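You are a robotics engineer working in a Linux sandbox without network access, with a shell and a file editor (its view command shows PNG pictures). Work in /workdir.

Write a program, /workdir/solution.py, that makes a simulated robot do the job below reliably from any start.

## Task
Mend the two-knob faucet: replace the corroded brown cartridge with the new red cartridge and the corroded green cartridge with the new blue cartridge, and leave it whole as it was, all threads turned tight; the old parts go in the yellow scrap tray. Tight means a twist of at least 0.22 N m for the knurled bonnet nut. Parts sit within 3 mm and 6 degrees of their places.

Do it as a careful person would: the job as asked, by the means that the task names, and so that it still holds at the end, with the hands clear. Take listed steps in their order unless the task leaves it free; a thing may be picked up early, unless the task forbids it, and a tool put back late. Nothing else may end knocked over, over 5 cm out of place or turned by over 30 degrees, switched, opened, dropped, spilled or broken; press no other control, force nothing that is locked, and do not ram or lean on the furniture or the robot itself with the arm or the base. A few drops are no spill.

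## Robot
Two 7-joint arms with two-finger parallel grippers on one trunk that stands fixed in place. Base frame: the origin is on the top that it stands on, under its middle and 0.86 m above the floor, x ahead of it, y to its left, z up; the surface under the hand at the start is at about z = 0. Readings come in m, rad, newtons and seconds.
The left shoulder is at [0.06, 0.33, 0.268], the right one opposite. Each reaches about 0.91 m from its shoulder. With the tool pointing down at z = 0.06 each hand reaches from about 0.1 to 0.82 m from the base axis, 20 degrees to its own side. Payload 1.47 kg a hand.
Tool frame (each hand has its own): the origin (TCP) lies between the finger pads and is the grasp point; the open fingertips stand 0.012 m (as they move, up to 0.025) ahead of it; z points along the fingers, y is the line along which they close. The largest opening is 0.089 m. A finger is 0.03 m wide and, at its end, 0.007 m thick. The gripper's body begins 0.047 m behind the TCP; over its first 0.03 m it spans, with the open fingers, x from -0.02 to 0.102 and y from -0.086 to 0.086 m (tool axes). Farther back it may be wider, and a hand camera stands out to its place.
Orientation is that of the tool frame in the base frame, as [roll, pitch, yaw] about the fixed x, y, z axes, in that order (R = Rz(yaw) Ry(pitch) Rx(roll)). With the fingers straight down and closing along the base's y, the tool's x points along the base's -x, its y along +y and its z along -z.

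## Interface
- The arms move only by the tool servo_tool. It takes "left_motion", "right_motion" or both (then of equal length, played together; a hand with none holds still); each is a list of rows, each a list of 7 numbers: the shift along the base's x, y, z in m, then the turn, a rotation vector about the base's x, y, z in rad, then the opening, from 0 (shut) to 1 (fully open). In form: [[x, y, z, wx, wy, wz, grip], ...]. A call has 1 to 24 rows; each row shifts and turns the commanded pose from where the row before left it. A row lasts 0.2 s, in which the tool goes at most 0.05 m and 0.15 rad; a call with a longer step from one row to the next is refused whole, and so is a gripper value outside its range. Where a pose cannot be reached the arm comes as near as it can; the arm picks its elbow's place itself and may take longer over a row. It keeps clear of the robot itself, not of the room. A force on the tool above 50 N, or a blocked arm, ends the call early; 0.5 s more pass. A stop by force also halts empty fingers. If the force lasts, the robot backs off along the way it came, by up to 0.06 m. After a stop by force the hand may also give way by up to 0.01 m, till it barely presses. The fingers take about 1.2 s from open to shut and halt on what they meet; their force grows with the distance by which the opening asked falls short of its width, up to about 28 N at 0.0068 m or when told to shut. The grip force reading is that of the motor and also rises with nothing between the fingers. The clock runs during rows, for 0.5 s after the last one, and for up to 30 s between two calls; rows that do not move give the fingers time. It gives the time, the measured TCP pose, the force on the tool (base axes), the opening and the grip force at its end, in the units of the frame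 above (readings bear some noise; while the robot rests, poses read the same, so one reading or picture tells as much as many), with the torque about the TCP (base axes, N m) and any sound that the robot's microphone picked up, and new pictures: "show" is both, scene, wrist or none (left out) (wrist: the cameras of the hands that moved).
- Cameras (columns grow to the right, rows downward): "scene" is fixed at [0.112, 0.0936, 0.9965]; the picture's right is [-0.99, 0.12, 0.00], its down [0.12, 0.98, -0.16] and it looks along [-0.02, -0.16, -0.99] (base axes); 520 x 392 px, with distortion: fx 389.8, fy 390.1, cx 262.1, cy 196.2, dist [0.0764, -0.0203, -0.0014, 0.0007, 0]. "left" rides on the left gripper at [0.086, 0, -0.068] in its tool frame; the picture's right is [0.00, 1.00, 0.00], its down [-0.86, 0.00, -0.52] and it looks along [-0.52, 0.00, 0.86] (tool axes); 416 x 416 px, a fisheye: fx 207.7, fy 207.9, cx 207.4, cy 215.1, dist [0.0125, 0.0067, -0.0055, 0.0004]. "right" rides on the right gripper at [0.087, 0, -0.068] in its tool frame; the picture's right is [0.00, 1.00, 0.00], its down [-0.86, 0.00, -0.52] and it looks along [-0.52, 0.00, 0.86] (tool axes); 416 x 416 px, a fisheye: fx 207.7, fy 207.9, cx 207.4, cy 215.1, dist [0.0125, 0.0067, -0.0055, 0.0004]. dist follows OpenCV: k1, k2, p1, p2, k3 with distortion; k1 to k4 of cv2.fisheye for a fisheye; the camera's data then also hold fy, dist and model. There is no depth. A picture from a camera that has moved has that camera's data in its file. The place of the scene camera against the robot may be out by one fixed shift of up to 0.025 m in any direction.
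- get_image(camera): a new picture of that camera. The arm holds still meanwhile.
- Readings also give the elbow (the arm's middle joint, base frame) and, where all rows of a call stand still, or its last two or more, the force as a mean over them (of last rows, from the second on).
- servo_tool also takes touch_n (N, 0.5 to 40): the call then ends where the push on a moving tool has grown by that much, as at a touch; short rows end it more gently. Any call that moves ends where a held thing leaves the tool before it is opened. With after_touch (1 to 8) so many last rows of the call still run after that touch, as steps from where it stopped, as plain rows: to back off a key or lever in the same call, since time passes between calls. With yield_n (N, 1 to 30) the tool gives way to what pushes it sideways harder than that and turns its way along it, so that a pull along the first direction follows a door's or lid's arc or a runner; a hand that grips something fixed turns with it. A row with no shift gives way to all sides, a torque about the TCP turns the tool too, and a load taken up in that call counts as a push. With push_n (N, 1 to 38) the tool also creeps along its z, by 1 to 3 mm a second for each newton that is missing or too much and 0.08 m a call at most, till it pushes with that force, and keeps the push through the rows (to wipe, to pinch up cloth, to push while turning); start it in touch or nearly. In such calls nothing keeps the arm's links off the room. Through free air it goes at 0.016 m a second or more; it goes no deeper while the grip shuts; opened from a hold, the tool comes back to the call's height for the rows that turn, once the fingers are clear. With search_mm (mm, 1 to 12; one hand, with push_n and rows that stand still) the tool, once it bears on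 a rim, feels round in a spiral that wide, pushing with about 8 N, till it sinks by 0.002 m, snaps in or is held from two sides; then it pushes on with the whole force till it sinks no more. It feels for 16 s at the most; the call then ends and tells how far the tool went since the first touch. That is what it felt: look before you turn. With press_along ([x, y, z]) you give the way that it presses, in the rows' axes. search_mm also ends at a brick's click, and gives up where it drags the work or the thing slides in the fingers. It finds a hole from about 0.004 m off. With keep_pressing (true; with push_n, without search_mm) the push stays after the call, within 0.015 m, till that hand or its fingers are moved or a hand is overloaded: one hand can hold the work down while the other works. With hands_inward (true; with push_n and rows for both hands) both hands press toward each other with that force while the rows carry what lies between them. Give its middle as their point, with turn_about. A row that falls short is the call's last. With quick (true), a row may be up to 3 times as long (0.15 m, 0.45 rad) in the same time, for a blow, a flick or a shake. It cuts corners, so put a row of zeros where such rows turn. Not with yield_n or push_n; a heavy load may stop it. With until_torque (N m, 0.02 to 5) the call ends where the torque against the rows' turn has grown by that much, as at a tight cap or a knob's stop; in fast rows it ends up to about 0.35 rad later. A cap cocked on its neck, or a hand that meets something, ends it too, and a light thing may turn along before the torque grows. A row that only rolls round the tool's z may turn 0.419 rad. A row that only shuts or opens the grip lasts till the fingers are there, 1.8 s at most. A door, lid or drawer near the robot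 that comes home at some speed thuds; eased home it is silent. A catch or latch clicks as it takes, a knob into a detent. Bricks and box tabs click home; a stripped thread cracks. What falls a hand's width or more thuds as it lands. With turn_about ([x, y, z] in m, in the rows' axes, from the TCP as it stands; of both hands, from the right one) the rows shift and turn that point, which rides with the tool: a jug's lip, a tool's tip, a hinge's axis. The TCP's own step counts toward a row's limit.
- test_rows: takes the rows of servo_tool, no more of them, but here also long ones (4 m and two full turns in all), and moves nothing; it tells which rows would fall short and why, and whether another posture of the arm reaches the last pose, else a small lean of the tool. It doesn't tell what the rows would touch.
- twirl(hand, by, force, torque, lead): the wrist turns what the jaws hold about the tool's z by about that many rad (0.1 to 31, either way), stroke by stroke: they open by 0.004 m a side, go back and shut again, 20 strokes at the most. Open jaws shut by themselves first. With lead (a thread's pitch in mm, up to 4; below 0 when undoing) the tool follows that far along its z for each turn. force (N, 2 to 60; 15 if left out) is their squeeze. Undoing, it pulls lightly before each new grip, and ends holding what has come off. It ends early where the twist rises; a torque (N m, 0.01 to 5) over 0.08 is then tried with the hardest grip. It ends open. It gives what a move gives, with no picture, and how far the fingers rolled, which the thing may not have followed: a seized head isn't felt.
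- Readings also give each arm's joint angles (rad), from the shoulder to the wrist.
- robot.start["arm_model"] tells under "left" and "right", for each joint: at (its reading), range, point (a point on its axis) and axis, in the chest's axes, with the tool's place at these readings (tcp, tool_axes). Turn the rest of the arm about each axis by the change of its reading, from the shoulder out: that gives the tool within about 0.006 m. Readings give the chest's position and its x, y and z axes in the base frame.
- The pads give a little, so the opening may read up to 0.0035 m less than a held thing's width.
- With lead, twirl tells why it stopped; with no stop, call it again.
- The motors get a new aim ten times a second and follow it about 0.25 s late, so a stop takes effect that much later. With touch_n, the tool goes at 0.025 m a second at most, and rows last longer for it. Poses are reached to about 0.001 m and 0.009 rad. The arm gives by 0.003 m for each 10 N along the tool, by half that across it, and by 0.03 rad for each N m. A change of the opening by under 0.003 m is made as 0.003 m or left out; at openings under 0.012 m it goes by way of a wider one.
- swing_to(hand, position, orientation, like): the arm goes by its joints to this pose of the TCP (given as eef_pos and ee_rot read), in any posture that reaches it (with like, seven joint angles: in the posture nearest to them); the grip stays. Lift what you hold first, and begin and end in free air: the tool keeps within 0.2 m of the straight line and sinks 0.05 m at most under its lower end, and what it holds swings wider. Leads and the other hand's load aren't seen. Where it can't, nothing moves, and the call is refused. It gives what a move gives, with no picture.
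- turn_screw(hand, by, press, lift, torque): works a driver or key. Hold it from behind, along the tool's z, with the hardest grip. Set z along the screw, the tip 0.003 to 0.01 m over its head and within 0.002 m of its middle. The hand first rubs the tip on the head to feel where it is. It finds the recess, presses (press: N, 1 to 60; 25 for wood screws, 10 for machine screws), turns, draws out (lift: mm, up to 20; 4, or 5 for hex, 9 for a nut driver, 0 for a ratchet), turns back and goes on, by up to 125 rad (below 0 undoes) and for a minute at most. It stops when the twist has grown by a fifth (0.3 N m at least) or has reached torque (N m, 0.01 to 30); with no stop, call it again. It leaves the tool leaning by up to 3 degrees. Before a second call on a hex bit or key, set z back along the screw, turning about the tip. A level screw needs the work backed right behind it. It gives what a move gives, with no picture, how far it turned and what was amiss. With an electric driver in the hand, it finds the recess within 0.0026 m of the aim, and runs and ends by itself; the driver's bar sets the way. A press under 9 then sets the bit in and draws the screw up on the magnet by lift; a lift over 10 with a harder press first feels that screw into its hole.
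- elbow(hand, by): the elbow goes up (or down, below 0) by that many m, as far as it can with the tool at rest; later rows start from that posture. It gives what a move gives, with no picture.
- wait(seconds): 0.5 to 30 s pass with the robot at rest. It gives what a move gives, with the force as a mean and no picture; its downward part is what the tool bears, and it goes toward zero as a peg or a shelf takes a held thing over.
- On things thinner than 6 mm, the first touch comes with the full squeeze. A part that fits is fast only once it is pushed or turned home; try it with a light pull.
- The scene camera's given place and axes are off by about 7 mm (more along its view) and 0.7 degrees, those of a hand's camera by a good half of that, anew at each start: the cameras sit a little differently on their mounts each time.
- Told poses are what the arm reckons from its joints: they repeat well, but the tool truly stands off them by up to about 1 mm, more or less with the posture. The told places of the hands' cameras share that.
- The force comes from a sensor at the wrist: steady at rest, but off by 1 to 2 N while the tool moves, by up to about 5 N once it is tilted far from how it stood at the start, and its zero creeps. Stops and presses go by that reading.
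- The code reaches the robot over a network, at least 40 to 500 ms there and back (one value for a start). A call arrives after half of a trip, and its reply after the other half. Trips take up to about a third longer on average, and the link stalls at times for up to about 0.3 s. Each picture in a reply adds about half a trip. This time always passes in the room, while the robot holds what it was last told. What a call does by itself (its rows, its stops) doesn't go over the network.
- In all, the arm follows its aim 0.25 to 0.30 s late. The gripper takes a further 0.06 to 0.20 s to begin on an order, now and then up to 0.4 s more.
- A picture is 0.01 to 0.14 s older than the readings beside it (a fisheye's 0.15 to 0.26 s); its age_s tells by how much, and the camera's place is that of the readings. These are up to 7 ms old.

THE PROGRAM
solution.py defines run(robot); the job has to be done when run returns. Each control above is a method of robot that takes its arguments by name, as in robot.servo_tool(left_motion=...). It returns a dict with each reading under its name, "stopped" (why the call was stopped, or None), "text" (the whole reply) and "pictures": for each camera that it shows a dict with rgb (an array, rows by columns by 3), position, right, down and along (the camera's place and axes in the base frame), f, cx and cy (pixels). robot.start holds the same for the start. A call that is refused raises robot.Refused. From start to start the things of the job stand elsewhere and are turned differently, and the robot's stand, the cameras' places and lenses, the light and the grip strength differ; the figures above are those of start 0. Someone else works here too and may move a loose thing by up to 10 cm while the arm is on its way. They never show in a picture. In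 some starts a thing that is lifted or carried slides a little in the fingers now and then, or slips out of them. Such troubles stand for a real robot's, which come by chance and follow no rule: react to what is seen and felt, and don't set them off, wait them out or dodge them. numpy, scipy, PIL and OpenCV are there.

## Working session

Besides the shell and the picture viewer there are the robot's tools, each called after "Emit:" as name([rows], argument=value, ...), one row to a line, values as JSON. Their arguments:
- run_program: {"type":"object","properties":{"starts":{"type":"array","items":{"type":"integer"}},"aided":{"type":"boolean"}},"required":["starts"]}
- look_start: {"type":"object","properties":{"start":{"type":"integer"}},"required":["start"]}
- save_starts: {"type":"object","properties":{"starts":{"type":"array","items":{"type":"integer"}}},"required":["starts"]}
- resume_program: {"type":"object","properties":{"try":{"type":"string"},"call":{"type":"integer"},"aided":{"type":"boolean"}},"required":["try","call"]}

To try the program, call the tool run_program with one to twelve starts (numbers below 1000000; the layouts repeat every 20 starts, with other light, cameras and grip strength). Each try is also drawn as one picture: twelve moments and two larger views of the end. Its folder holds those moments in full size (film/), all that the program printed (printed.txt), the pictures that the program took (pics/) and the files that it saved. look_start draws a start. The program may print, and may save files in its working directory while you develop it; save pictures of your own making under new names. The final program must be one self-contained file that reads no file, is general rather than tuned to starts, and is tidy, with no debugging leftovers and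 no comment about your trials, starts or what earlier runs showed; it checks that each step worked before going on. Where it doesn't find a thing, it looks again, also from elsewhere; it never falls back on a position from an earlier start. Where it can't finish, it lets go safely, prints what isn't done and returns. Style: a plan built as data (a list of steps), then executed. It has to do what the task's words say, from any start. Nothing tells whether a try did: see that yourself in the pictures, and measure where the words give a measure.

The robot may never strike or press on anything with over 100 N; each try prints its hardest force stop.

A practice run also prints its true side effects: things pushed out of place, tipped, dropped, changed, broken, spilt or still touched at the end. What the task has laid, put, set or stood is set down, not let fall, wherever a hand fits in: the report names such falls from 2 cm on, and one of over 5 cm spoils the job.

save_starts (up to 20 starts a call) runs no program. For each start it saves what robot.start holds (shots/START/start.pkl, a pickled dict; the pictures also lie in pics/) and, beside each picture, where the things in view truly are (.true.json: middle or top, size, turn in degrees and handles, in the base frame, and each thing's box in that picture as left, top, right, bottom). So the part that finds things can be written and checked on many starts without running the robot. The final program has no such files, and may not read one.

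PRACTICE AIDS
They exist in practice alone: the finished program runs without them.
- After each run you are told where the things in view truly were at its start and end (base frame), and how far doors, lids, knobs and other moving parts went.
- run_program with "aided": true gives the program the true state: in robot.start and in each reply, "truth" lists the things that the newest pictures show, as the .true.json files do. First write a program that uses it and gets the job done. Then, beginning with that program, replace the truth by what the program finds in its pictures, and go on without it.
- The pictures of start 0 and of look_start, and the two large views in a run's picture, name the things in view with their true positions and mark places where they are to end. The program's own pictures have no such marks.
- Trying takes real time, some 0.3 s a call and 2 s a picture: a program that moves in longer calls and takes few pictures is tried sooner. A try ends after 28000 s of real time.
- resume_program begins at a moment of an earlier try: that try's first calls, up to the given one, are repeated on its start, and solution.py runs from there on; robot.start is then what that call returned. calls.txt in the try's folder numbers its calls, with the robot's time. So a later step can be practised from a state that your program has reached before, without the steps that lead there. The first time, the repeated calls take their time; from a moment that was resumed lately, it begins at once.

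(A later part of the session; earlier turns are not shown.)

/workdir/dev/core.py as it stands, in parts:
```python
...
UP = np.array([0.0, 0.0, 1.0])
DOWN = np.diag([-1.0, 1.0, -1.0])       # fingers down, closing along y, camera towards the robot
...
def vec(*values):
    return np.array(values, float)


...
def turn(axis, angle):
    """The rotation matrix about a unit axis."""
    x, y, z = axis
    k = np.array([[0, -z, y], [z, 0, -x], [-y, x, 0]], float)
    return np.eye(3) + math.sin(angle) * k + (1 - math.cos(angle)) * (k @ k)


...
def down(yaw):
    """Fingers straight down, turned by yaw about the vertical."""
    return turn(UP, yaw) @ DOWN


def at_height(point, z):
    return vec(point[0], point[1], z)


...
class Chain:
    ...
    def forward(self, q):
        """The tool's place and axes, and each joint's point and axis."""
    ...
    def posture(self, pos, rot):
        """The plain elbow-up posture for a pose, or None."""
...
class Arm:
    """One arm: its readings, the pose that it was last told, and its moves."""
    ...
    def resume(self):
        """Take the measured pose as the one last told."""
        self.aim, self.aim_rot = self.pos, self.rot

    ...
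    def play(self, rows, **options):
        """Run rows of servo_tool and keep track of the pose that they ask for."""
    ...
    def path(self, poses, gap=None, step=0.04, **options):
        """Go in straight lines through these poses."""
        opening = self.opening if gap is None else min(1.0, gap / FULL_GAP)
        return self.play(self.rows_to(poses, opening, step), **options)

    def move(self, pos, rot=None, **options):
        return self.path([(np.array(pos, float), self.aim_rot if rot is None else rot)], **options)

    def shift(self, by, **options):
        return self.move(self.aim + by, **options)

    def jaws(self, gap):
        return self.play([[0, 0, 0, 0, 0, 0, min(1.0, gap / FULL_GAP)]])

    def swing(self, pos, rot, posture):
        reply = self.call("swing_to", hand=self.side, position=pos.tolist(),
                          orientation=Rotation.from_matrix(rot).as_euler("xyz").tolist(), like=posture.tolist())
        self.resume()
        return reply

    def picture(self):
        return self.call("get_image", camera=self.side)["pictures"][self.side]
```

```bash
cd /workdir; cat > dev/dbg.py <<'EOF'

import pickle, time, traceback
np.set_printoptions(precision=4, suppress=True, linewidth=200)
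LOG=open('log.txt','a',buffering=1)
def log(*a): print(*a,file=LOG)
def say(a, tag=''):
    l=a.readings; h=a.side
    log(tag,h[0],'t',l['time'],a.pos,'e',np.round((a.aim-a.pos)*1000,1),'j7 %.2f'%a.joints[6],'F',a.force,'T',a.torque,'g',a.gap,(l['stopped'] or '')[:130],[x for x in l['text'].split('\n') if not x.startswith(('left_','right_','chest','time','stopped','taken')) and 'joints allow' not in x] or '')
TRUTH={}
def tr(readings,*ks):
    for v in readings.get('truth',[]):
        TRUTH[v['name']]=v
        if any(k in v['name'] for k in ks): log('   ',v['name'],v.get('centre'),v.get('yaw'),v.get('tilt'),v.get('foot_top_z'))
NS=[0]
def snap(a,tag,*ks):
    p=a.picture(); tr(a.readings,*ks); NS[0]+=1
    pickle.dump({'pic':p,'pos':a.pos,'rot':a.rot,'gap':a.gap,'side':a.side,'truth':a.readings.get('truth')},open(f's{NS[0]:03d}_{tag}.pkl','wb'))
    return p
EOF
cat > dev/exp7.py <<'EOF'
def C(n): return vec(*TRUTH[n]['centre'])
def go(a,p,r,gap=None):
    a.swing(p,r,a.chain.posture(p,r))
def held(a,tag,name):
    snap(a,tag)
    c=[v for v in a.readings['truth'] if v['name']==name]
    if c:
        v=min(c,key=lambda v:np.linalg.norm(vec(*v['centre'])-a.pos))
        log('HELD',tag,name,np.round(a.rot.T@(vec(*v['centre'])-a.pos)*1000,1),'tilt',v['tilt'],'yaw',v['yaw'],'gap',a.gap)
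    else: log('HELD',tag,name,'not seen',a.gap)
def setdown(a,p,z,gap,name):
    r=a.aim_rot
    a.path([(at_height(p,a.aim[2]),r),(at_height(p,z+0.015),r)]); say(a,'over'); held(a,'preset',name)
    a.shift(vec(0,0,-0.03),touch_n=2.5); say(a,'set')
    pose=(a.pos,a.rot)
    a.jaws(gap); a.move(at_height(a.aim,0.17)); snap(a,'parked',name)
    return pose
def stroke_start(a,p,j7):
    r=turn(a.chain.forward(a.joints)[3][6],j7-a.joints[6])@a.aim_rot
    n=math.ceil(abs(j7-a.joints[6])/0.41)
    ax=-UP if a.side=='right' else UP
    a.play([[0,0,0,*(ax*(j7-a.joints[6])/n),a.opening]]*n)
def run(robot):
    try: job(robot)
    except Exception: traceback.print_exc()
def job(robot):
    t0=time.time()
    rd=dict(robot.start); tr(rd)
    L,R=Arm(robot,rd,'left'),Arm(robot,rd,'right')
    names={'left':'red faucet knob','right':'blue faucet knob'}
    kn={s:C(n) for s,n in names.items()}
    F=at_height((kn['left']+kn['right'])/2,0)
    park={}
    for W,H in ((R,L),(L,R)):
        s=1 if H is L else -1
        Rw=down(s*math.pi/2); Rh=turn((1,0,0),-s*0.45)@down(-s*math.pi/2)
        ph=at_height(kn[H.side]+vec(0,s*(0 if H is L else 0.004),0),0.122 if H is L else 0.089)-Rh@vec(0.015,0,0.025)
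        go(H,ph+vec(0,s*0.05,0.1),Rh); go(W,at_height(kn[W.side],0.21)+vec(0,-s*0.03,0),Rw)
        H.move(ph+vec(0,0,0.035),Rh,gap=0.0 if H is L else 0.022)
        H.move(ph+vec(0,0,0.006),Rh)
        W.move(at_height(kn[W.side],0.17),Rw,gap=0.056); snap(W,'knob')
        W.move(at_height(kn[W.side],0.118),Rw); say(W)
        H.shift(vec(0,0,-0.02),touch_n=3); say(H,'touch')
        H.play([[0]*6+[H.opening]]*6,push_n=25,keep_pressing=True,press_along=[0,0,-1]); say(H,'press')
        W.jaws(0); say(W,'shut'); held(W,'grip',names[W.side])
        for i in range(6):
            W.shift(vec(0,0,0.005),step=0.0025); say(W,'pull'); log('     H',H.force,H.pos)
        W.move(at_height(W.aim,0.16)); say(W,'up')
        H.resume(); H.path([(H.aim+vec(0,s*0.005,0.04),Rh),(H.aim+vec(0,s*0.2,0.12),Rh)]); say(H,'left')
        held(W,'up',names[W.side])
        park[W.side]=setdown(W,F+vec(-0.1,0.0 if W is R else 0.09,0),0.041,0.056,names[W.side])
        W.move(vec(0.3,-s*0.25,0.25))
    go(L,vec(0.3,0.45,0.33),DOWN)
    a=R
    go(a,at_height(F+vec(-0.012,0,0),0.22),DOWN); snap(a,'cover','cover','body')
    F=at_height(C('chrome spout cover')+vec(0.034,0,0),0)
    a.move(at_height(F+vec(-0.012,0,0),0.135),DOWN,gap=0.045); a.jaws(0); say(a,'cover grip'); held(a,'grip','chrome spout cover')
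    a.shift(vec(0,0,0.085),step=0.015); held(a,'up','chrome spout cover')
    park['cover']=setdown(a,F+vec(0.0,-0.37,0),0.091,0.045,'chrome spout cover')
    a.move(at_height(a.aim,0.2))
    for k,(s,old,new) in enumerate(((1,'corroded brown cartridge','new red cartridge'),(-1,'corroded green cartridge','new blue cartridge'))):
        go(a,at_height(F+vec(0.03,s*0.051,0),0.17),DOWN); snap(a,'body','body','nut','corr')
        B=at_height(C(old),0)
        a.path([(at_height(B,0.14),DOWN),(at_height(B,0.091),DOWN)],gap=0.05); snap(a,'nut')
        tot=0
        for i in range(7):
            stroke_start(a,B,2.8); a.move(at_height(B,0.091+tot*0.00024)); a.jaws(0); say(a,'nut grip')
            if i==0:
                for j in range(5):
                    a.play([[0,0,0,0,0,0.04,0]]); say(a,'  break')
            for j in range(3):
                try: a.play([[0,0,0.00015,0,0,0.4,0]]*4 if j else [[0,0,0.00015,0,0,0.4,0]]*5)
                except robot.Refused as e: log('refused',e); a.play([[0,0,0,0,0,0.4,0]]*4)
                say(a,'  turn')
            tot+=5.2+0.2*(i==0)
            z0=a.pos[2]; a.shift(vec(0,0,0.003)); say(a,'  tug')
            if a.force[2]>-2.5: break
            a.jaws(0.05)
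        log('TURNED',tot)
        a.move(at_height(a.aim,0.16),step=0.015); held(a,'up','knurled bonnet nut')
        stroke_start(a,B,-1.5)
        pn=setdown(a,F+vec(-0.1,-0.07,0),0.04,0.055,'knurled bonnet nut')
        go(a,at_height(B,0.17),DOWN); a.move(at_height(B,0.107),DOWN,gap=0.035); a.jaws(0); say(a,'old grip'); held(a,'grip',old)
        for j in range(3): a.shift(vec(0,0,0.008),step=0.004); say(a,'pull')
        a.move(at_height(a.aim,0.18)); held(a,'up',old)
        setdown(a,C('yellow scrap tray')+vec(0.02*s,-0.015,0),0.071,0.035,old)
        c=C(new); go(a,at_height(c+vec(0.04,0,0),0.17),DOWN); snap(a,'new','new'); c=C(new)
        a.path([(at_height(c,0.13),DOWN),(c+vec(0,0,0.025),DOWN)],gap=0.04); snap(a,'pre',new); a.jaws(0); say(a,'new grip'); held(a,'grip',new)
        a.move(at_height(a.aim,0.18)); held(a,'up',new)
        off=vec(0.002,0.0,0)*k
        a.path([(at_height(B+off,0.18),DOWN),(at_height(B+off,0.14),DOWN)]); held(a,'over',new); say(a,'over')
        a.shift(vec(0,0,-0.04),touch_n=3); say(a,'insert')
        a.play([[0]*7]*3,push_n=10,search_mm=4); say(a,'search')
        a.jaws(0.035); a.move(at_height(a.aim,0.17)); snap(a,'inserted',new,'body')
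        a.path([(at_height(pn[0],0.17),pn[1]),(at_height(pn[0],0.08),pn[1])],gap=0.055); snap(a,'nutpark','nut')
        a.move(pn[0]); a.jaws(0); say(a,'nut regrip'); held(a,'grip','knurled bonnet nut')
        a.move(at_height(a.aim,0.16)); stroke_start(a,B,-2.8)
        a.move(at_height(B,0.16)); held(a,'over','knurled bonnet nut'); a.move(at_height(B,0.125))
        a.shift(vec(0,0,-0.04),touch_n=3); say(a,'nut on')
        a.play([[0]*7]*3,push_n=5,search_mm=3); say(a,'search'); snap(a,'nuton','nut')
        done=False; tot=0
        for i in range(8):
            for j in range(4):
                fast=tot<14
                a.play([[0,0,-0.0001,0,0,-0.35,0]]*4 if fast else [[0,0,-0.00002,0,0,-0.07,0]]*20,until_torque=0.15); say(a,'  screw %.1f'%tot); tot+=1.4
                if rd['stopped']: done=True; break
            if done: break
            a.jaws(0.05); z=a.pos[2]; snap(a,'screwing','nut'); stroke_start(a,B,-2.8); a.move(at_height(B,z)); a.jaws(0); say(a,'regrip')
        for j in range(12):
            a.play([[0,0,0,0,0,-0.015,0]]); say(a,'  tighten')
            if abs(a.torque[2])>0.32: break
        a.jaws(0.05); a.move(at_height(a.aim,0.18)); snap(a,'tight','nut','body')
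    pc=park['cover']; go(a,at_height(pc[0],0.2),pc[1]); snap(a,'coverpark','cover')
    a.move(*pc,gap=0.045); a.jaws(0); held(a,'grip','chrome spout cover')
    a.move(at_height(a.aim,0.22)); F=at_height(C('faucet body'),0); Rc=down(math.radians(TRUTH['faucet body']['yaw']+90))
    a.move(at_height(F+vec(-0.012,0,0),0.22),Rc); held(a,'over','chrome spout cover')
    a.shift(vec(0,0,-0.1),touch_n=3); say(a,'cover on')
    a.play([[0]*7]*3,push_n=8,search_mm=4); say(a,'search')
    a.jaws(0.045); a.move(at_height(a.aim,0.21)); snap(a,'covered','cover','body','new')
    for W,new in ((R,'new blue cartridge'),(L,'new red cartridge')):
        p,r=park[W.side]; go(W,at_height(p,0.2),r); W.move(at_height(p,0.1),gap=0.056); snap(W,'knobpark','knob')
        W.move(p); W.jaws(0); held(W,'grip',names[W.side]); W.move(at_height(W.aim,0.18))
        B=C(new); W.move(at_height(B,0.18)); held(W,'over',names[W.side]); W.move(at_height(B,0.148))
        W.shift(vec(0,0,-0.035),touch_n=4); say(W,'knob on')
        W.play([[0]*7]*3,push_n=30,search_mm=4); say(W,'search')
        W.shift(vec(0,0,0.004)); say(W,'tug')
        W.jaws(0.056); W.move(at_height(W.aim,0.2)); snap(W,'done','knob','body')
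        W.move(vec(0.3,0.4 if W is L else -0.35,0.3))
    print('real',time.time()-t0)
EOF
cat dev/core.py dev/dbg.py dev/exp7.py > solution.py
```

```text
(no output)
```

Emit:
run_program(starts=[6,8,11,15,26,28], aided=true)

```text
start 6: the program ran to its end; ended at 113 s after 71 calls; force stops 1, the hardest at 61 N; side effects: none; picture: runs/009_start6/film.png
truly, at the start (base frame, m): new red cartridge middle [0.266, -0.179, 0.042], turned 45.0 degrees; new blue cartridge middle [0.342, -0.227, 0.042], turned -171.0 degrees; chrome spout cover middle [0.301, -0.03, 0.096], turned -90.0 degrees; red faucet knob middle [0.335, 0.021, 0.106], turned -90.0 degrees; blue faucet knob middle [0.335, -0.081, 0.106], turned -90.0 degrees; scrap top [0.345, 0.178, 0.016], turned -90.0 degrees; brush washer key middle [0.46, -0.17, 0.038], slid to -0.0 (shut 0.0, open 0.003); brush washer middle [0.513, -0.19, 0.073], turned -90.0 degrees; toothbrush dock plug middle [0.726, -0.29, 0.192], turned -90.0 degrees; faucet body middle [0.335, -0.03, 0.045], turned -90.0 degrees; water flosser plug middle [0.726, -0.35, 0.192], turned -90.0 degrees; shaker start key middle [0.46, 0.015, 0.035], slid to -0.0 (shut 0.0, open 0.003); shaker cradle middle [0.505, -0.002, 0.049], turned to -0.0 degrees (shut 0.0, open 8.0); flosser wand middle [0.471, -0.54, 0.126], turned -90.0 degrees; yellow scrap tray middle [0.345, 0.178, 0.023], turned -90.0 degrees; flosser switch middle [0.492, -0.485, 0.038], turned to -0.0 degrees (shut 0.0, open 50.0)
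truly, at the end (base frame, m): 
truly, parts that move: brush washer key slides from 0 (shut) to 3 (open) mm: -0 at the start, -0 to -0 on the way, -0 at the end; shaker start key slides from 0 (shut) to 3 (open) mm: -0 at the start, -0 to -0 on the way, -0 at the end; shaker cradle turns from 0 (shut) to 8 (open) degrees: -0 at the start, -0 to -0 on the way, -0 at the end; flosser switch turns from 0 (shut) to 50 (open) degrees: -0 at the start, -0 to -0 on the way, -0 at the end; nail lamp timer key slides from 0 (shut) to 3 (open) mm: -0 at the start, -0 to -0 on the way, -0 at the end; charger switch turns from 0 (shut) to 50 (open) degrees: -0 at the start, -0 to -0 on the way, -0 at the end
Traceback (most recent call last):
  File "solution.py", line 233, in run
    try: job(robot)
         ~~~^^^^^^^
  File "solution.py", line 272, in job
    B=at_height(C(old),0)
                ~^^^^^
  File "solution.py", line 210, in C
    def C(n): return vec(*TRUTH[n]['centre'])
                          ~~~~~^^^
KeyError: 'corroded brown cartridge'

start 8: the program ran to its end; ended at 754 s after 442 calls; force stops 1, the hardest at 67 N; side effects: none; picture: runs/009_start8/film.png
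truly, at the start (base frame, m): new red cartridge middle [0.27, -0.218, 0.042], turned 121.0 degrees; new blue cartridge middle [0.307, -0.145, 0.042], turned 18.0 degrees; chrome spout cover middle [0.301, -0.03, 0.096], turned -90.0 degrees; red faucet knob middle [0.335, 0.021, 0.106], turned -90.0 degrees; blue faucet knob middle [0.335, -0.081, 0.106], turned -90.0 degrees; scrap top [0.345, 0.178, 0.016], turned -90.0 degrees; faucet body middle [0.335, -0.03, 0.045], turned -90.0 degrees; shaker start key middle [0.46, 0.015, 0.035], slid to -0.0 (shut 0.0, open 0.003); brush washer key middle [0.46, -0.17, 0.038], slid to -0.0 (shut 0.0, open 0.003); shaker cradle middle [0.505, -0.002, 0.049], turned to -0.0 degrees (shut 0.0, open 8.0); yellow scrap tray middle [0.345, 0.178, 0.023], turned -90.0 degrees; brush washer middle [0.513, -0.19, 0.073], turned -90.0 degrees; rechargeable battery middle [0.536, -0.046, 0.058], turned 0.0 degrees; polish shaker middle [0.498, -0.01, 0.03], turned -90.0 degrees; faucet repair board middle [0.295, -0.03, 0.02], turned -90.0 degrees; battery charger middle [0.543, 0.15, 0.024], turned -90.0 degrees
truly, at the end (base frame, m): chrome spout cover middle [0.281, -0.029, 0.093], turned -91.0 degrees; knurled bonnet nut middle [0.335, 0.022, 0.079], turned 177.0 degrees; knurled bonnet nut middle [0.334, -0.08, 0.075], turned -46.0 degrees; red faucet knob middle [0.473, 0.157, 0.016], turned 152.0 degrees; blue faucet knob middle [0.151, -0.034, 0.02], turned 77.0 degrees; corroded brown cartridge middle [0.364, 0.163, 0.046], turned -89.0 degrees; corroded green cartridge middle [0.325, 0.165, 0.046], turned -90.0 degrees; scrap top [0.344, 0.179, 0.016], turned -90.0 degrees; gel nail swatch middle [0.272, 0.43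, 0.004], turned 0.0 degrees; gel nail swatch middle [0.272, 0.37, 0.004], turned 0.0 degrees; gel nail swatch middle [0.272, 0.31, 0.004], turned 0.0 degrees; beaker middle [0.26, -0.52, 0.043], turned 0.0 degrees; flosser wand middle [0.471, -0.54, 0.126], turned -90.0 degrees; nail lamp middle [0.483, 0.36, 0.042], turned -90.0 degrees; flosser switch middle [0.492, -0.485, 0.038], turned to -0.0 degrees (shut 0.0, open 50.0); brush washer key middle [0.46, -0.17, 0.038], slid to -0.0 (shut 0.0, open 0.003)
truly, parts that move: shaker start key slides from 0 (shut) to 3 (open) mm: -0 at the start, -0 to -0 on the way, -0 at the end; brush washer key slides from 0 (shut) to 3 (open) mm: -0 at the start, -0 to -0 on the way, -0 at the end; shaker cradle turns from 0 (shut) to 8 (open) degrees: -0 at the start, -0 to -0 on the way, -0 at the end; nail lamp timer key slides from 0 (shut) to 3 (open) mm: -0 at the start, -0 to -0 on the way, -0 at the end; charger switch turns from 0 (shut) to 50 (open) degrees: -0 at the start, -0 to -0 on the way, -0 at the end; flosser switch turns from 0 (shut) to 50 (open) degrees: -0 at the start, -0 to -0 on the way, -0 at the end; wax warmer lid turns from 0 (shut) to 105 (open) degrees: -0 at the start, -0 to -0 on the way, -0 at the end
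real 1898.6511313915253

start 11: the program ran to its end; ended at 721 s after 412 calls; force stops 1, the hardest at 82 N; side effects: none; picture: runs/009_start11/film.png
truly, at the start (base frame, m): new red cartridge middle [0.223, -0.162, 0.042], turned 10.0 degrees; new blue cartridge middle [0.297, -0.147, 0.042], turned -152.0 degrees; chrome spout cover middle [0.301, -0.03, 0.096], turned -90.0 degrees; red faucet knob middle [0.335, 0.021, 0.106], turned -90.0 degrees; blue faucet knob middle [0.335, -0.081, 0.106], turned -90.0 degrees; scrap top [0.345, 0.178, 0.016], turned -90.0 degrees; yellow scrap tray middle [0.345, 0.178, 0.023], turned -90.0 degrees; faucet body middle [0.335, -0.03, 0.045], turned -90.0 degrees; brush washer key middle [0.46, -0.17, 0.038], slid to -0.0 (shut 0.0, open 0.003); shaker start key middle [0.46, 0.015, 0.035], slid to -0.0 (shut 0.0, open 0.003); shaker cradle middle [0.505, -0.002, 0.049], turned to -0.0 degrees (shut 0.0, open 8.0); charger switch middle [0.515, 0.19, 0.027], turned to -0.0 degrees (shut 0.0, open 50.0); brush washer middle [0.513, -0.19, 0.073], turned -90.0 degrees; battery charger middle [0.543, 0.15, 0.024], turned -90.0 degrees; faucet repair board middle [0.295, -0.03, 0.02], turned -90.0 degrees; rechargeable battery middle [0.536, -0.046, 0.058], turned 0.0 degrees
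truly, at the end (base frame, m): chrome spout cover middle [0.279, -0.036, 0.093], turned -90.0 degrees; knurled bonnet nut middle [0.332, 0.017, 0.079], turned -21.0 degrees; knurled bonnet nut middle [0.331, -0.085, 0.079], turned 102.0 degrees; red faucet knob middle [0.258, 0.017, 0.028], turned -133.0 degrees; blue faucet knob middle [0.219, 0.022, 0.032], turned 102.0 degrees; corroded brown cartridge middle [0.363, 0.158, 0.046], turned -87.0 degrees; corroded green cartridge middle [0.323, 0.162, 0.046], turned -83.0 degrees; scrap top [0.344, 0.173, 0.016], turned -90.0 degrees; gel nail swatch middle [0.272, 0.43, 0.004], turned 0.0 degrees; gel nail swatch middle [0.272, 0.37, 0.004], turned 0.0 degrees; gel nail swatch middle [0.272, 0.31, 0.004], turned 0.0 degrees; beaker middle [0.26, -0.52, 0.043], turned 0.0 degrees; filling jug middle [0.307, 0.629, 0.063], turned 100.0 degrees; nail lamp middle [0.483, 0.36, 0.042], turned -90.0 degrees; flosser wand middle [0.471, -0.54, 0.126], turned -90.0 degrees; flosser switch middle [0.492, -0.485, 0.038], turned to -0.0 degrees (shut 0.0, open 50.0)
truly, parts that move: brush washer key slides from 0 (shut) to 3 (open) mm: -0 at the start, -0 to -0 on the way, -0 at the end; shaker start key slides from 0 (shut) to 3 (open) mm: -0 at the start, -0 to -0 on the way, -0 at the end; shaker cradle turns from 0 (shut) to 8 (open) degrees: -0 at the start, -0 to -0 on the way, -0 at the end; charger switch turns from 0 (shut) to 50 (open) degrees: -0 at the start, -0 to -0 on the way, -0 at the end; nail lamp timer key slides from 0 (shut) to 3 (open) mm: -0 at the start, -0 to -0 on the way, -0 at the end; flosser switch turns from 0 (shut) to 50 (open) degrees: -0 at the start, -0 to -0 on the way, -0 at the end
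real 1911.6892936229706

start 15: the program ran to its end; ended at 784 s after 441 calls; force stops 1, the hardest at 51 N; side effects: none; picture: runs/009_start15/film.png
truly, at the start (base frame, m): new red cartridge middle [0.265, -0.215, 0.042], turned 146.0 degrees; new blue cartridge middle [0.227, -0.163, 0.042], turned 18.0 degrees; chrome spout cover middle [0.301, -0.03, 0.096], turned -90.0 degrees; red faucet knob middle [0.335, 0.021, 0.106], turned -90.0 degrees; blue faucet knob middle [0.335, -0.081, 0.106], turned -90.0 degrees; scrap top [0.345, 0.178, 0.016], turned -90.0 degrees; faucet body middle [0.335, -0.03, 0.045], turned -90.0 degrees; brush washer key middle [0.46, -0.17, 0.038], slid to -0.0 (shut 0.0, open 0.003); shaker start key middle [0.46, 0.015, 0.035], slid to -0.0 (shut 0.0, open 0.003); shaker cradle middle [0.505, -0.002, 0.049], turned to -0.0 degrees (shut 0.0, open 8.0); yellow scrap tray middle [0.345, 0.178, 0.023], turned -90.0 degrees; rechargeable battery middle [0.536, -0.046, 0.058], turned 0.0 degrees; brush washer middle [0.513, -0.19, 0.073], turned -90.0 degrees; polish shaker middle [0.498, -0.01, 0.03], turned -90.0 degrees; faucet repair board middle [0.295, -0.03, 0.02], turned -90.0 degrees; charger switch middle [0.515, 0.19, 0.027], turned to -0.0 degrees (shut 0.0, open 50.0)
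truly, at the end (base frame, m): new red cartridge middle [0.335, 0.02, 0.084], turned 173.0 degrees; new blue cartridge middle [0.329, -0.082, 0.095], turned 62.0 degrees; chrome spout cover middle [0.266, -0.039, 0.066], turned -91.0 degrees; knurled bonnet nut middle [0.335, 0.019, 0.078], turned 50.0 degrees; knurled bonnet nut middle [0.329, -0.084, 0.091], turned 8.0 degrees; red faucet knob middle [0.235, 0.058, 0.028], turned -91.0 degrees; blue faucet knob middle [0.116, -0.004, 0.016], turned 70.0 degrees; corroded brown cartridge middle [0.365, 0.161, 0.046], turned -91.0 degrees; corroded green cartridge middle [0.326, 0.163, 0.046], turned -89.0 degrees; scrap top [0.346, 0.176, 0.016], turned -90.0 degrees; faucet body middle [0.335, -0.032, 0.045], turned -91.0 degrees; faucet repair board middle [0.295, -0.032, 0.02], turned -90.0 degrees; shaker start key middle [0.46, 0.015, 0.035], slid to -0.0 (shut 0.0, open 0.003); shaker cradle middle [0.505, -0.002, 0.049], turned to -0.0 degrees (shut 0.0, open 8.0); brush washer key middle [0.46, -0.17, 0.038], slid to -0.0 (shut 0.0, open 0.003); rechargeable battery middle [0.536, -0.046, 0.058], turned 0.0 degrees
truly, parts that move: brush washer key slides from 0 (shut) to 3 (open) mm: -0 at the start, -0 to -0 on the way, -0 at the end; shaker start key slides from 0 (shut) to 3 (open) mm: -0 at the start, -0 to -0 on the way, -0 at the end; shaker cradle turns from 0 (shut) to 8 (open) degrees: -0 at the start, -0 to -0 on the way, -0 at the end; charger switch turns from 0 (shut) to 50 (open) degrees: -0 at the start, -0 to -0 on the way, -0 at the end; nail lamp timer key slides from 0 (shut) to 3 (open) mm: -0 at the start, -0 to -0 on the way, -0 at the end; flosser switch turns from 0 (shut) to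 50 (open) degrees: -0 at the start, -0 to -0 on the way, -0 at the end
Traceback (most recent call last):
  File "solution.py", line 233, in run
    try: job(robot)
         ~~~^^^^^^^
  File "solution.py", line 330, in job
    p,r=park[W.side]; go(W,at_height(p,0.2),r); W.move(at_height(p,0.1),gap=0.056); snap(W,'knobpark','knob')
                      ~~^^^^^^^^^^^^^^^^^^^^^^
  File "solution.py", line 212, in go
    a.swing(p,r,a.chain.posture(p,r))
    ~~~~~~~^^^^^^^^^^^^^^^^^^^^^^^^^^
  File "solution.py", line 185, in swing
    reply = self.call("swing_to", hand=self.side, position=pos.tolist(),
  File "solution.py", line 141, in call
    reply = getattr(self.robot, control)(**arguments)
Refused: it found no way there; nothing moved

start 26: the program ran to its end; ended at 589 s after 369 calls; force stops 1, the hardest at 61 N; side effects: none; picture: runs/009_start26/film.png
truly, at the start (base frame, m): new red cartridge middle [0.266, -0.179, 0.042], turned 45.0 degrees; new blue cartridge middle [0.342, -0.227, 0.042], turned -171.0 degrees; chrome spout cover middle [0.301, -0.03, 0.096], turned -90.0 degrees; red faucet knob middle [0.335, 0.021, 0.106], turned -90.0 degrees; blue faucet knob middle [0.335, -0.081, 0.106], turned -90.0 degrees; scrap top [0.345, 0.178, 0.016], turned -90.0 degrees; brush washer key middle [0.46, -0.17, 0.038], slid to -0.0 (shut 0.0, open 0.003); charger switch middle [0.515, 0.19, 0.027], turned to -0.0 degrees (shut 0.0, open 50.0); yellow scrap tray middle [0.345, 0.178, 0.023], turned -90.0 degrees; shaker start key middle [0.46, 0.015, 0.035], slid to -0.0 (shut 0.0, open 0.003); shaker cradle middle [0.505, -0.002, 0.049], turned to -0.0 degrees (shut 0.0, open 8.0); brush washer middle [0.513, -0.19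, 0.073], turned -90.0 degrees; battery charger middle [0.543, 0.15, 0.024], turned -90.0 degrees; battery charger plug middle [0.726, 0.17, 0.192], turned -90.0 degrees; brush washer plug middle [0.726, 0.11, 0.192], turned -90.0 degrees; nail lamp timer key middle [0.498, 0.388, 0.086], slid to -0.0 (shut 0.0, open 0.003)
truly, at the end (base frame, m): new red cartridge middle [0.328, 0.019, 0.082], turned 44.0 degrees; new blue cartridge middle [0.412, 0.033, 0.01], turned -9.0 degrees; chrome spout cover middle [0.253, -0.038, 0.059], turned -85.0 degrees; knurled bonnet nut middle [0.279, -0.159, 0.021], turned -33.0 degrees; knurled bonnet nut middle [0.33, -0.084, 0.075], turned 59.0 degrees; red faucet knob middle [0.417, -0.044, 0.02], turned -117.0 degrees; blue faucet knob middle [0.042, 0.078, 0.02], turned 66.0 degrees; corroded brown cartridge middle [0.359, 0.16, 0.046], turned -90.0 degrees; corroded green cartridge middle [0.318, 0.163, 0.046], turned -81.0 degrees; scrap top [0.339, 0.175, 0.016], turned -90.0 degrees; nail lamp timer key middle [0.498, 0.388, 0.086], slid to -0.0 (shut 0.0, open 0.003); gel nail swatch middle [0.272, 0.37, 0.004], turned 0.0 degrees; gel nail swatch middle [0.272, 0.43, 0.004], turned 0.0 degrees; beaker middle [0.26, -0.52, 0.043], turned 0.0 degrees; gel nail swatch middle [0.272, 0.31, 0.004], turned 0.0 degrees; flosser wand middle [0.471, -0.54, 0.126], turned -90.0 degrees
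truly, parts that move: brush washer key slides from 0 (shut) to 3 (open) mm: -0 at the start, -0 to -0 on the way, -0 at the end; charger switch turns from 0 (shut) to 50 (open) degrees: -0 at the start, -0 to -0 on the way, -0 at the end; shaker start key slides from 0 (shut) to 3 (open) mm: -0 at the start, -0 to -0 on the way, -0 at the end; shaker cradle turns from 0 (shut) to 8 (open) degrees: -0 at the start, -0 to -0 on the way, 0 at the end; nail lamp timer key slides from 0 (shut) to 3 (open) mm: -0 at the start, -0 to -0 on the way, -0 at the end; flosser switch turns from 0 (shut) to 50 (open) degrees: -0 at the start, -0 to -0 on the way, -0 at the end
real 1503.131744146347

start 28: the program ran to its end; ended at 767 s after 364 calls; force stops 7, the hardest at 79 N; side effects: none; picture: runs/009_start28/film.png
truly, at the start (base frame, m): new red cartridge middle [0.27, -0.218, 0.042], turned 121.0 degrees; new blue cartridge middle [0.307, -0.145, 0.042], turned 18.0 degrees; chrome spout cover middle [0.301, -0.03, 0.096], turned -90.0 degrees; red faucet knob middle [0.335, 0.021, 0.106], turned -90.0 degrees; blue faucet knob middle [0.335, -0.081, 0.106], turned -90.0 degrees; scrap top [0.345, 0.178, 0.016], turned -90.0 degrees; brush washer key middle [0.46, -0.17, 0.038], slid to -0.0 (shut 0.0, open 0.003); faucet body middle [0.335, -0.03, 0.045], turned -90.0 degrees; shaker start key middle [0.46, 0.015, 0.035], slid to -0.0 (shut 0.0, open 0.003); brush washer middle [0.513, -0.19, 0.073], turned -90.0 degrees; shaker cradle middle [0.505, -0.002, 0.049], turned to -0.0 degrees (shut 0.0, open 8.0); yellow scrap tray middle [0.345, 0.178, 0.023], turned -90.0 degrees; rechargeable battery middle [0.536, -0.046, 0.058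], turned 0.0 degrees; polish shaker middle [0.498, -0.01, 0.03], turned -90.0 degrees; charger switch middle [0.515, 0.19, 0.027], turned to -0.0 degrees (shut 0.0, open 50.0); faucet repair board middle [0.295, -0.03, 0.02], turned -90.0 degrees
truly, at the end (base frame, m): new red cartridge middle [0.402, 0.023, 0.01], turned 43.0 degrees; new blue cartridge middle [0.342, -0.072, 0.01], turned 103.0 degrees; chrome spout cover middle [0.214, -0.088, 0.096], turned -86.0 degrees; red faucet knob middle [0.146, 0.0, 0.028], turned -88.0 degrees; blue faucet knob middle [0.169, -0.064, 0.028], turned 17.0 degrees; corroded brown cartridge middle [0.246, -0.035, 0.082], turned -92.0 degrees; corroded green cartridge middle [0.252, -0.137, 0.082], turned 65.0 degrees; scrap top [0.405, 0.136, 0.004], turned -45.0 degrees; nail lamp timer key middle [0.498, 0.388, 0.086], slid to -0.0 (shut 0.0, open 0.003); gel nail swatch middle [0.272, 0.43, 0.004], turned 0.0 degrees; gel nail swatch middle [0.272, 0.37, 0.004], turned 0.0 degrees; gel nail swatch middle [0.272, 0.31, 0.004], turned 0.0 degrees; beaker middle [0.26, -0.52, 0.043], turned 0.0 degrees; filling jug middle [0.307, 0.629, 0.063], turned 100.0 degrees; flosser wand middle [0.471, -0.54, 0.126], turned -90.0 degrees; nail lamp middle [0.483, 0.36, 0.042], turned -90.0 degrees
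truly, parts that move: brush washer key slides from 0 (shut) to 3 (open) mm: -0 at the start, -0 to -0 on the way, -0 at the end; shaker start key slides from 0 (shut) to 3 (open) mm: -0 at the start, -0 to -0 on the way, -0 at the end; shaker cradle turns from 0 (shut) to 8 (open) degrees: -0 at the start, -0 to -0 on the way, 0 at the end; charger switch turns from 0 (shut) to 50 (open) degrees: -0 at the start, -0 to -0 on the way, -0 at the end; nail lamp timer key slides from 0 (shut) to 3 (open) mm: -0 at the start, -0 to -0 on the way, -0 at the end; flosser switch turns from 0 (shut) to 50 (open) degrees: -0 at the start, -0 to -0 on the way, -0 at the end
real 1712.1356766223907
```

```bash
cd /workdir; for s in 6 8 11 15 26 28; do echo == $s; grep -E "^HELD" runs/009_start$s/log.txt | sed 's/HELD //; s/ faucet//; s/corroded //; s/knurled bonnet //; s/chrome spout //; s/ cartridge//' | head -9 | tr '\n' '|'; echo; done; cut -c1-200 runs/009_start8/log.txt | sed -n '1,22p'
```

```text
== 6
grip blue knob [ 0.4  0.  12.7] tilt 0 yaw -90.0 gap 0.0404|up blue knob [ 0.1 -0.7 12.8] tilt 0 yaw -90.0 gap 0.0404|preset blue knob [ 0.6 -0.3  8.4] tilt 3 yaw -90.0 gap 0.0404|grip red knob not seen 0.0408|up red knob not seen 0.0408|preset red knob not seen 0.0112|grip cover not seen 0.0208|up cover not seen 0.0208|preset cover not seen 0.0208|
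== 8
grip blue knob [-0.1  0.3 12.5] tilt 0 yaw -90.0 gap 0.0405|up blue knob [-0.1  0.1 12.8] tilt 0 yaw -90.0 gap 0.0405|preset blue knob [ 0.2 -0.6  7.9] tilt 4 yaw -90.0 gap 0.0405|grip red knob [-0.   0.4 10.7] tilt 3 yaw -90.0 gap 0.0408|up red knob [ 0.2  0.3 11.1] tilt 3 yaw -90.0 gap 0.0408|preset red knob [ 0.4  1.1 10.5] tilt 3 yaw -90.0 gap 0.0408|grip cover [22.4  0.3 38.7] tilt 0 yaw -90.0 gap 0.0207|up cover [22.8 -0.5 38.7] tilt 0 yaw -90.0 gap 0.0207|preset cover [22.7 -0.2 38.5] tilt 0 yaw -90.0 gap 0.0207|
== 11
grip blue knob [ 0.4  0.9 13.2] tilt 0 yaw -90.0 gap 0.0405|up blue knob [ 0.4  0.5 13.1] tilt 0 yaw -90.0 gap 0.0405|preset blue knob [ 0.4  1.  10.7] tilt 5 yaw -90.0 gap 0.0405|grip red knob [-0.6 -0.2  6.7] tilt 10 yaw -89.0 gap 0.0428|up red knob [-0.8  0.1  9.9] tilt 2 yaw -90.0 gap 0.0405|preset red knob [-0.4 -0.3 10. ] tilt 2 yaw -90.0 gap 0.0405|grip cover [22.5 -0.7 38.7] tilt 0 yaw -90.0 gap 0.0207|up cover [21.3 -0.7 38.5] tilt 0 yaw -90.0 gap 0.0207|preset cover [21.7  1.4 38.6] tilt 0 yaw -90.0 gap 0.0207|
== 15
grip blue knob [-0.1 -0.  12.4] tilt 0 yaw -90.0 gap 0.0405|up blue knob [-0.1  0.1 12.7] tilt 0 yaw -90.0 gap 0.0405|preset blue knob [ 0.6 -0.2  8.2] tilt 3 yaw -90.0 gap 0.0405|grip red knob [0.2 0.2 8.5] tilt 9 yaw -88.0 gap 0.0429|up red knob [-1.1  0.3 10.9] tilt 2 yaw -90.0 gap 0.0405|preset red knob [-0.9  1.1 11.8] tilt 2 yaw -90.0 gap 0.0405|grip cover [21.2  0.4 38.9] tilt 0 yaw -91.0 gap 0.0207|up cover [20.7 -0.1 39.1] tilt 0 yaw -91.0 gap 0.0207|preset cover [20.8  0.5 38.2] tilt 0 yaw -91.0 gap 0.0207|
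== 26
grip blue knob [-0.1 -0.  12.5] tilt 0 yaw -90.0 gap 0.0403|up blue knob [-0.4 -0.5 12.6] tilt 2 yaw -90.0 gap 0.0403|preset blue knob [-0.3 -0.2  8.3] tilt 4 yaw -90.0 gap 0.0403|grip red knob [-1.1  0.7  9.3] tilt 7 yaw -90.0 gap 0.042|up red knob [-1.5 -0.2 10.6] tilt 2 yaw -90.0 gap 0.0403|preset red knob [-1.1  0.3 11.3] tilt 2 yaw -90.0 gap 0.0403|grip cover [21.6 -0.5 38.7] tilt 0 yaw -90.0 gap 0.0207|up cover [21.8  0.3 38.6] tilt 0 yaw -90.0 gap 0.0207|preset cover [22.   0.3 38.4] tilt 0 yaw -90.0 gap 0.0207|
== 28
grip blue knob [ 0.6  0.2 12.9] tilt 0 yaw -90.0 gap 0.0405|up blue knob [ 0.5 -0.7 13.1] tilt 0 yaw -90.0 gap 0.0405|preset blue knob [ 1.2 -0.9  7.5] tilt 4 yaw -90.0 gap 0.0405|grip red knob [1.2 0.5 9.9] tilt 5 yaw -91.0 gap 0.0412|up red knob [ 1.  -0.2 10.7] tilt 3 yaw -91.0 gap 0.0412|preset red knob [ 1.2  0.7 10.9] tilt 3 yaw -91.0 gap 0.0412|grip cover [22.1 -0.  39.1] tilt 0 yaw -90.0 gap 0.0209|up cover [ 22.4  -0.8 116.7] tilt 0 yaw -90.0 gap 0.0|preset cover [ 33.2 369.9   8.6] tilt 0 yaw -90.0 gap 0.0|
 r t 16.7 [ 0.3355 -0.0812  0.118 ] e [-0.5  0.2  0. ] j7 2.29 F [-0.2 -0.3 -0.1] T [ 0.05 -0.03  0.  ] g 0.0559  
touch l t 17.9 [0.3347 0.0187 0.1504] e [0. 0. 0.] j7 1.79 F [0.1 0.5 1.4] T [-0.03  0.02 -0.01] g 0.0 stopped in row 1 (left hand): the force on the tool changed by as much as was asked; the commande
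press l t 19.7 [0.3352 0.0182 0.1503] e [0. 0. 0.] j7 1.79 F [-10.    7.2  23.9] T [0.24 0.3  0.02] g 0.0  
shut r t 21.7 [ 0.3353 -0.0811  0.1185] e [-0.3  0.1 -0.5] j7 2.29 F [ 0.  -0.2  0.1] T [ 0.03 -0.03  0.  ] g 0.0405  
HELD grip blue faucet knob [-0.1  0.3 12.5] tilt 0 yaw -90.0 gap 0.0405
pull r t 23.0 [ 0.3353 -0.0811  0.1185] e [-0.3  0.1  4.5] j7 2.29 F [  4.9   3.9 -12.1] T [ 0.09 -0.11 -0.01] g 0.0405  
     H [-9.8  7.  23.8] [0.3354 0.0181 0.1503]
pull r t 24.1 [ 0.3341 -0.0819  0.1229] e [0.9 0.9 5.1] j7 2.29 F [  1.3   1.4 -11.4] T [ 0.04 -0.04  0.  ] g 0.0405  ['heard: pop']
     H [-9.   6.  23.2] [0.3355 0.0178 0.1503]
pull r t 25.4 [ 0.3359 -0.0812  0.1359] e [-0.9  0.2 -2.9] j7 2.29 F [-2.  -1.  -4.8] T [ 0.01 -0.11  0.  ] g 0.0405  
     H [-7.7  5.2 23.5] [0.3356 0.0175 0.1503]
pull r t 26.6 [ 0.3357 -0.0808  0.1423] e [-0.7 -0.2 -4.3] j7 2.29 F [-0.4 -0.1 -0.5] T [ 0.02 -0.05  0.  ] g 0.0405  
     H [-7.7  4.9 23.5] [0.3356 0.0175 0.1503]
pull r t 27.8 [ 0.3353 -0.0811  0.1452] e [-0.3  0.1 -2.2] j7 2.29 F [ 0.   0.2 -0.6] T [-0.01  0.    0.01] g 0.0405  
     H [-7.5  5.1 23.3] [0.3356 0.0175 0.1503]
pull r t 29.0 [ 0.3353 -0.0812  0.1489] e [-0.3  0.2 -0.9] j7 2.29 F [-0.5  0.2 -0.7] T [-0.02 -0.1  -0.02] g 0.0405  
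     H [-7.9  5.2 23.8] [0.3357 0.0174 0.1503]
up r t 29.8 [ 0.3351 -0.0816  0.161 ] e [-0.1  0.6 -1. ] j7 2.28 F [-0.1  0.  -0.5] T [ 0.   -0.03 -0.01] g 0.0405  
left l t 32.0 [0.3338 0.2182 0.2583] e [ 1.9 -0.8 12. ] j7 1.66 F [0.1 0.2 0.1] T [-0.02  0.02 -0.02] g 0.0  
HELD up blue faucet knob [-0.1  0.1 12.8] tilt 0 yaw -90.0 gap 0.0405
over r t 33.7 [ 0.2392 -0.0269  0.1639] e [0. 0. 0.] j7 2.54 F [-2.1 -1.   3.2] T [-0.05 -0.1  -0.03] g 0.0405 stopped in row 5 (right hand): the force on the tool passed its limit at 67 N (the readin
HELD preset blue faucet knob [ 0.2 -0.6  7.9] tilt 4 yaw -90.0 gap 0.0405
```

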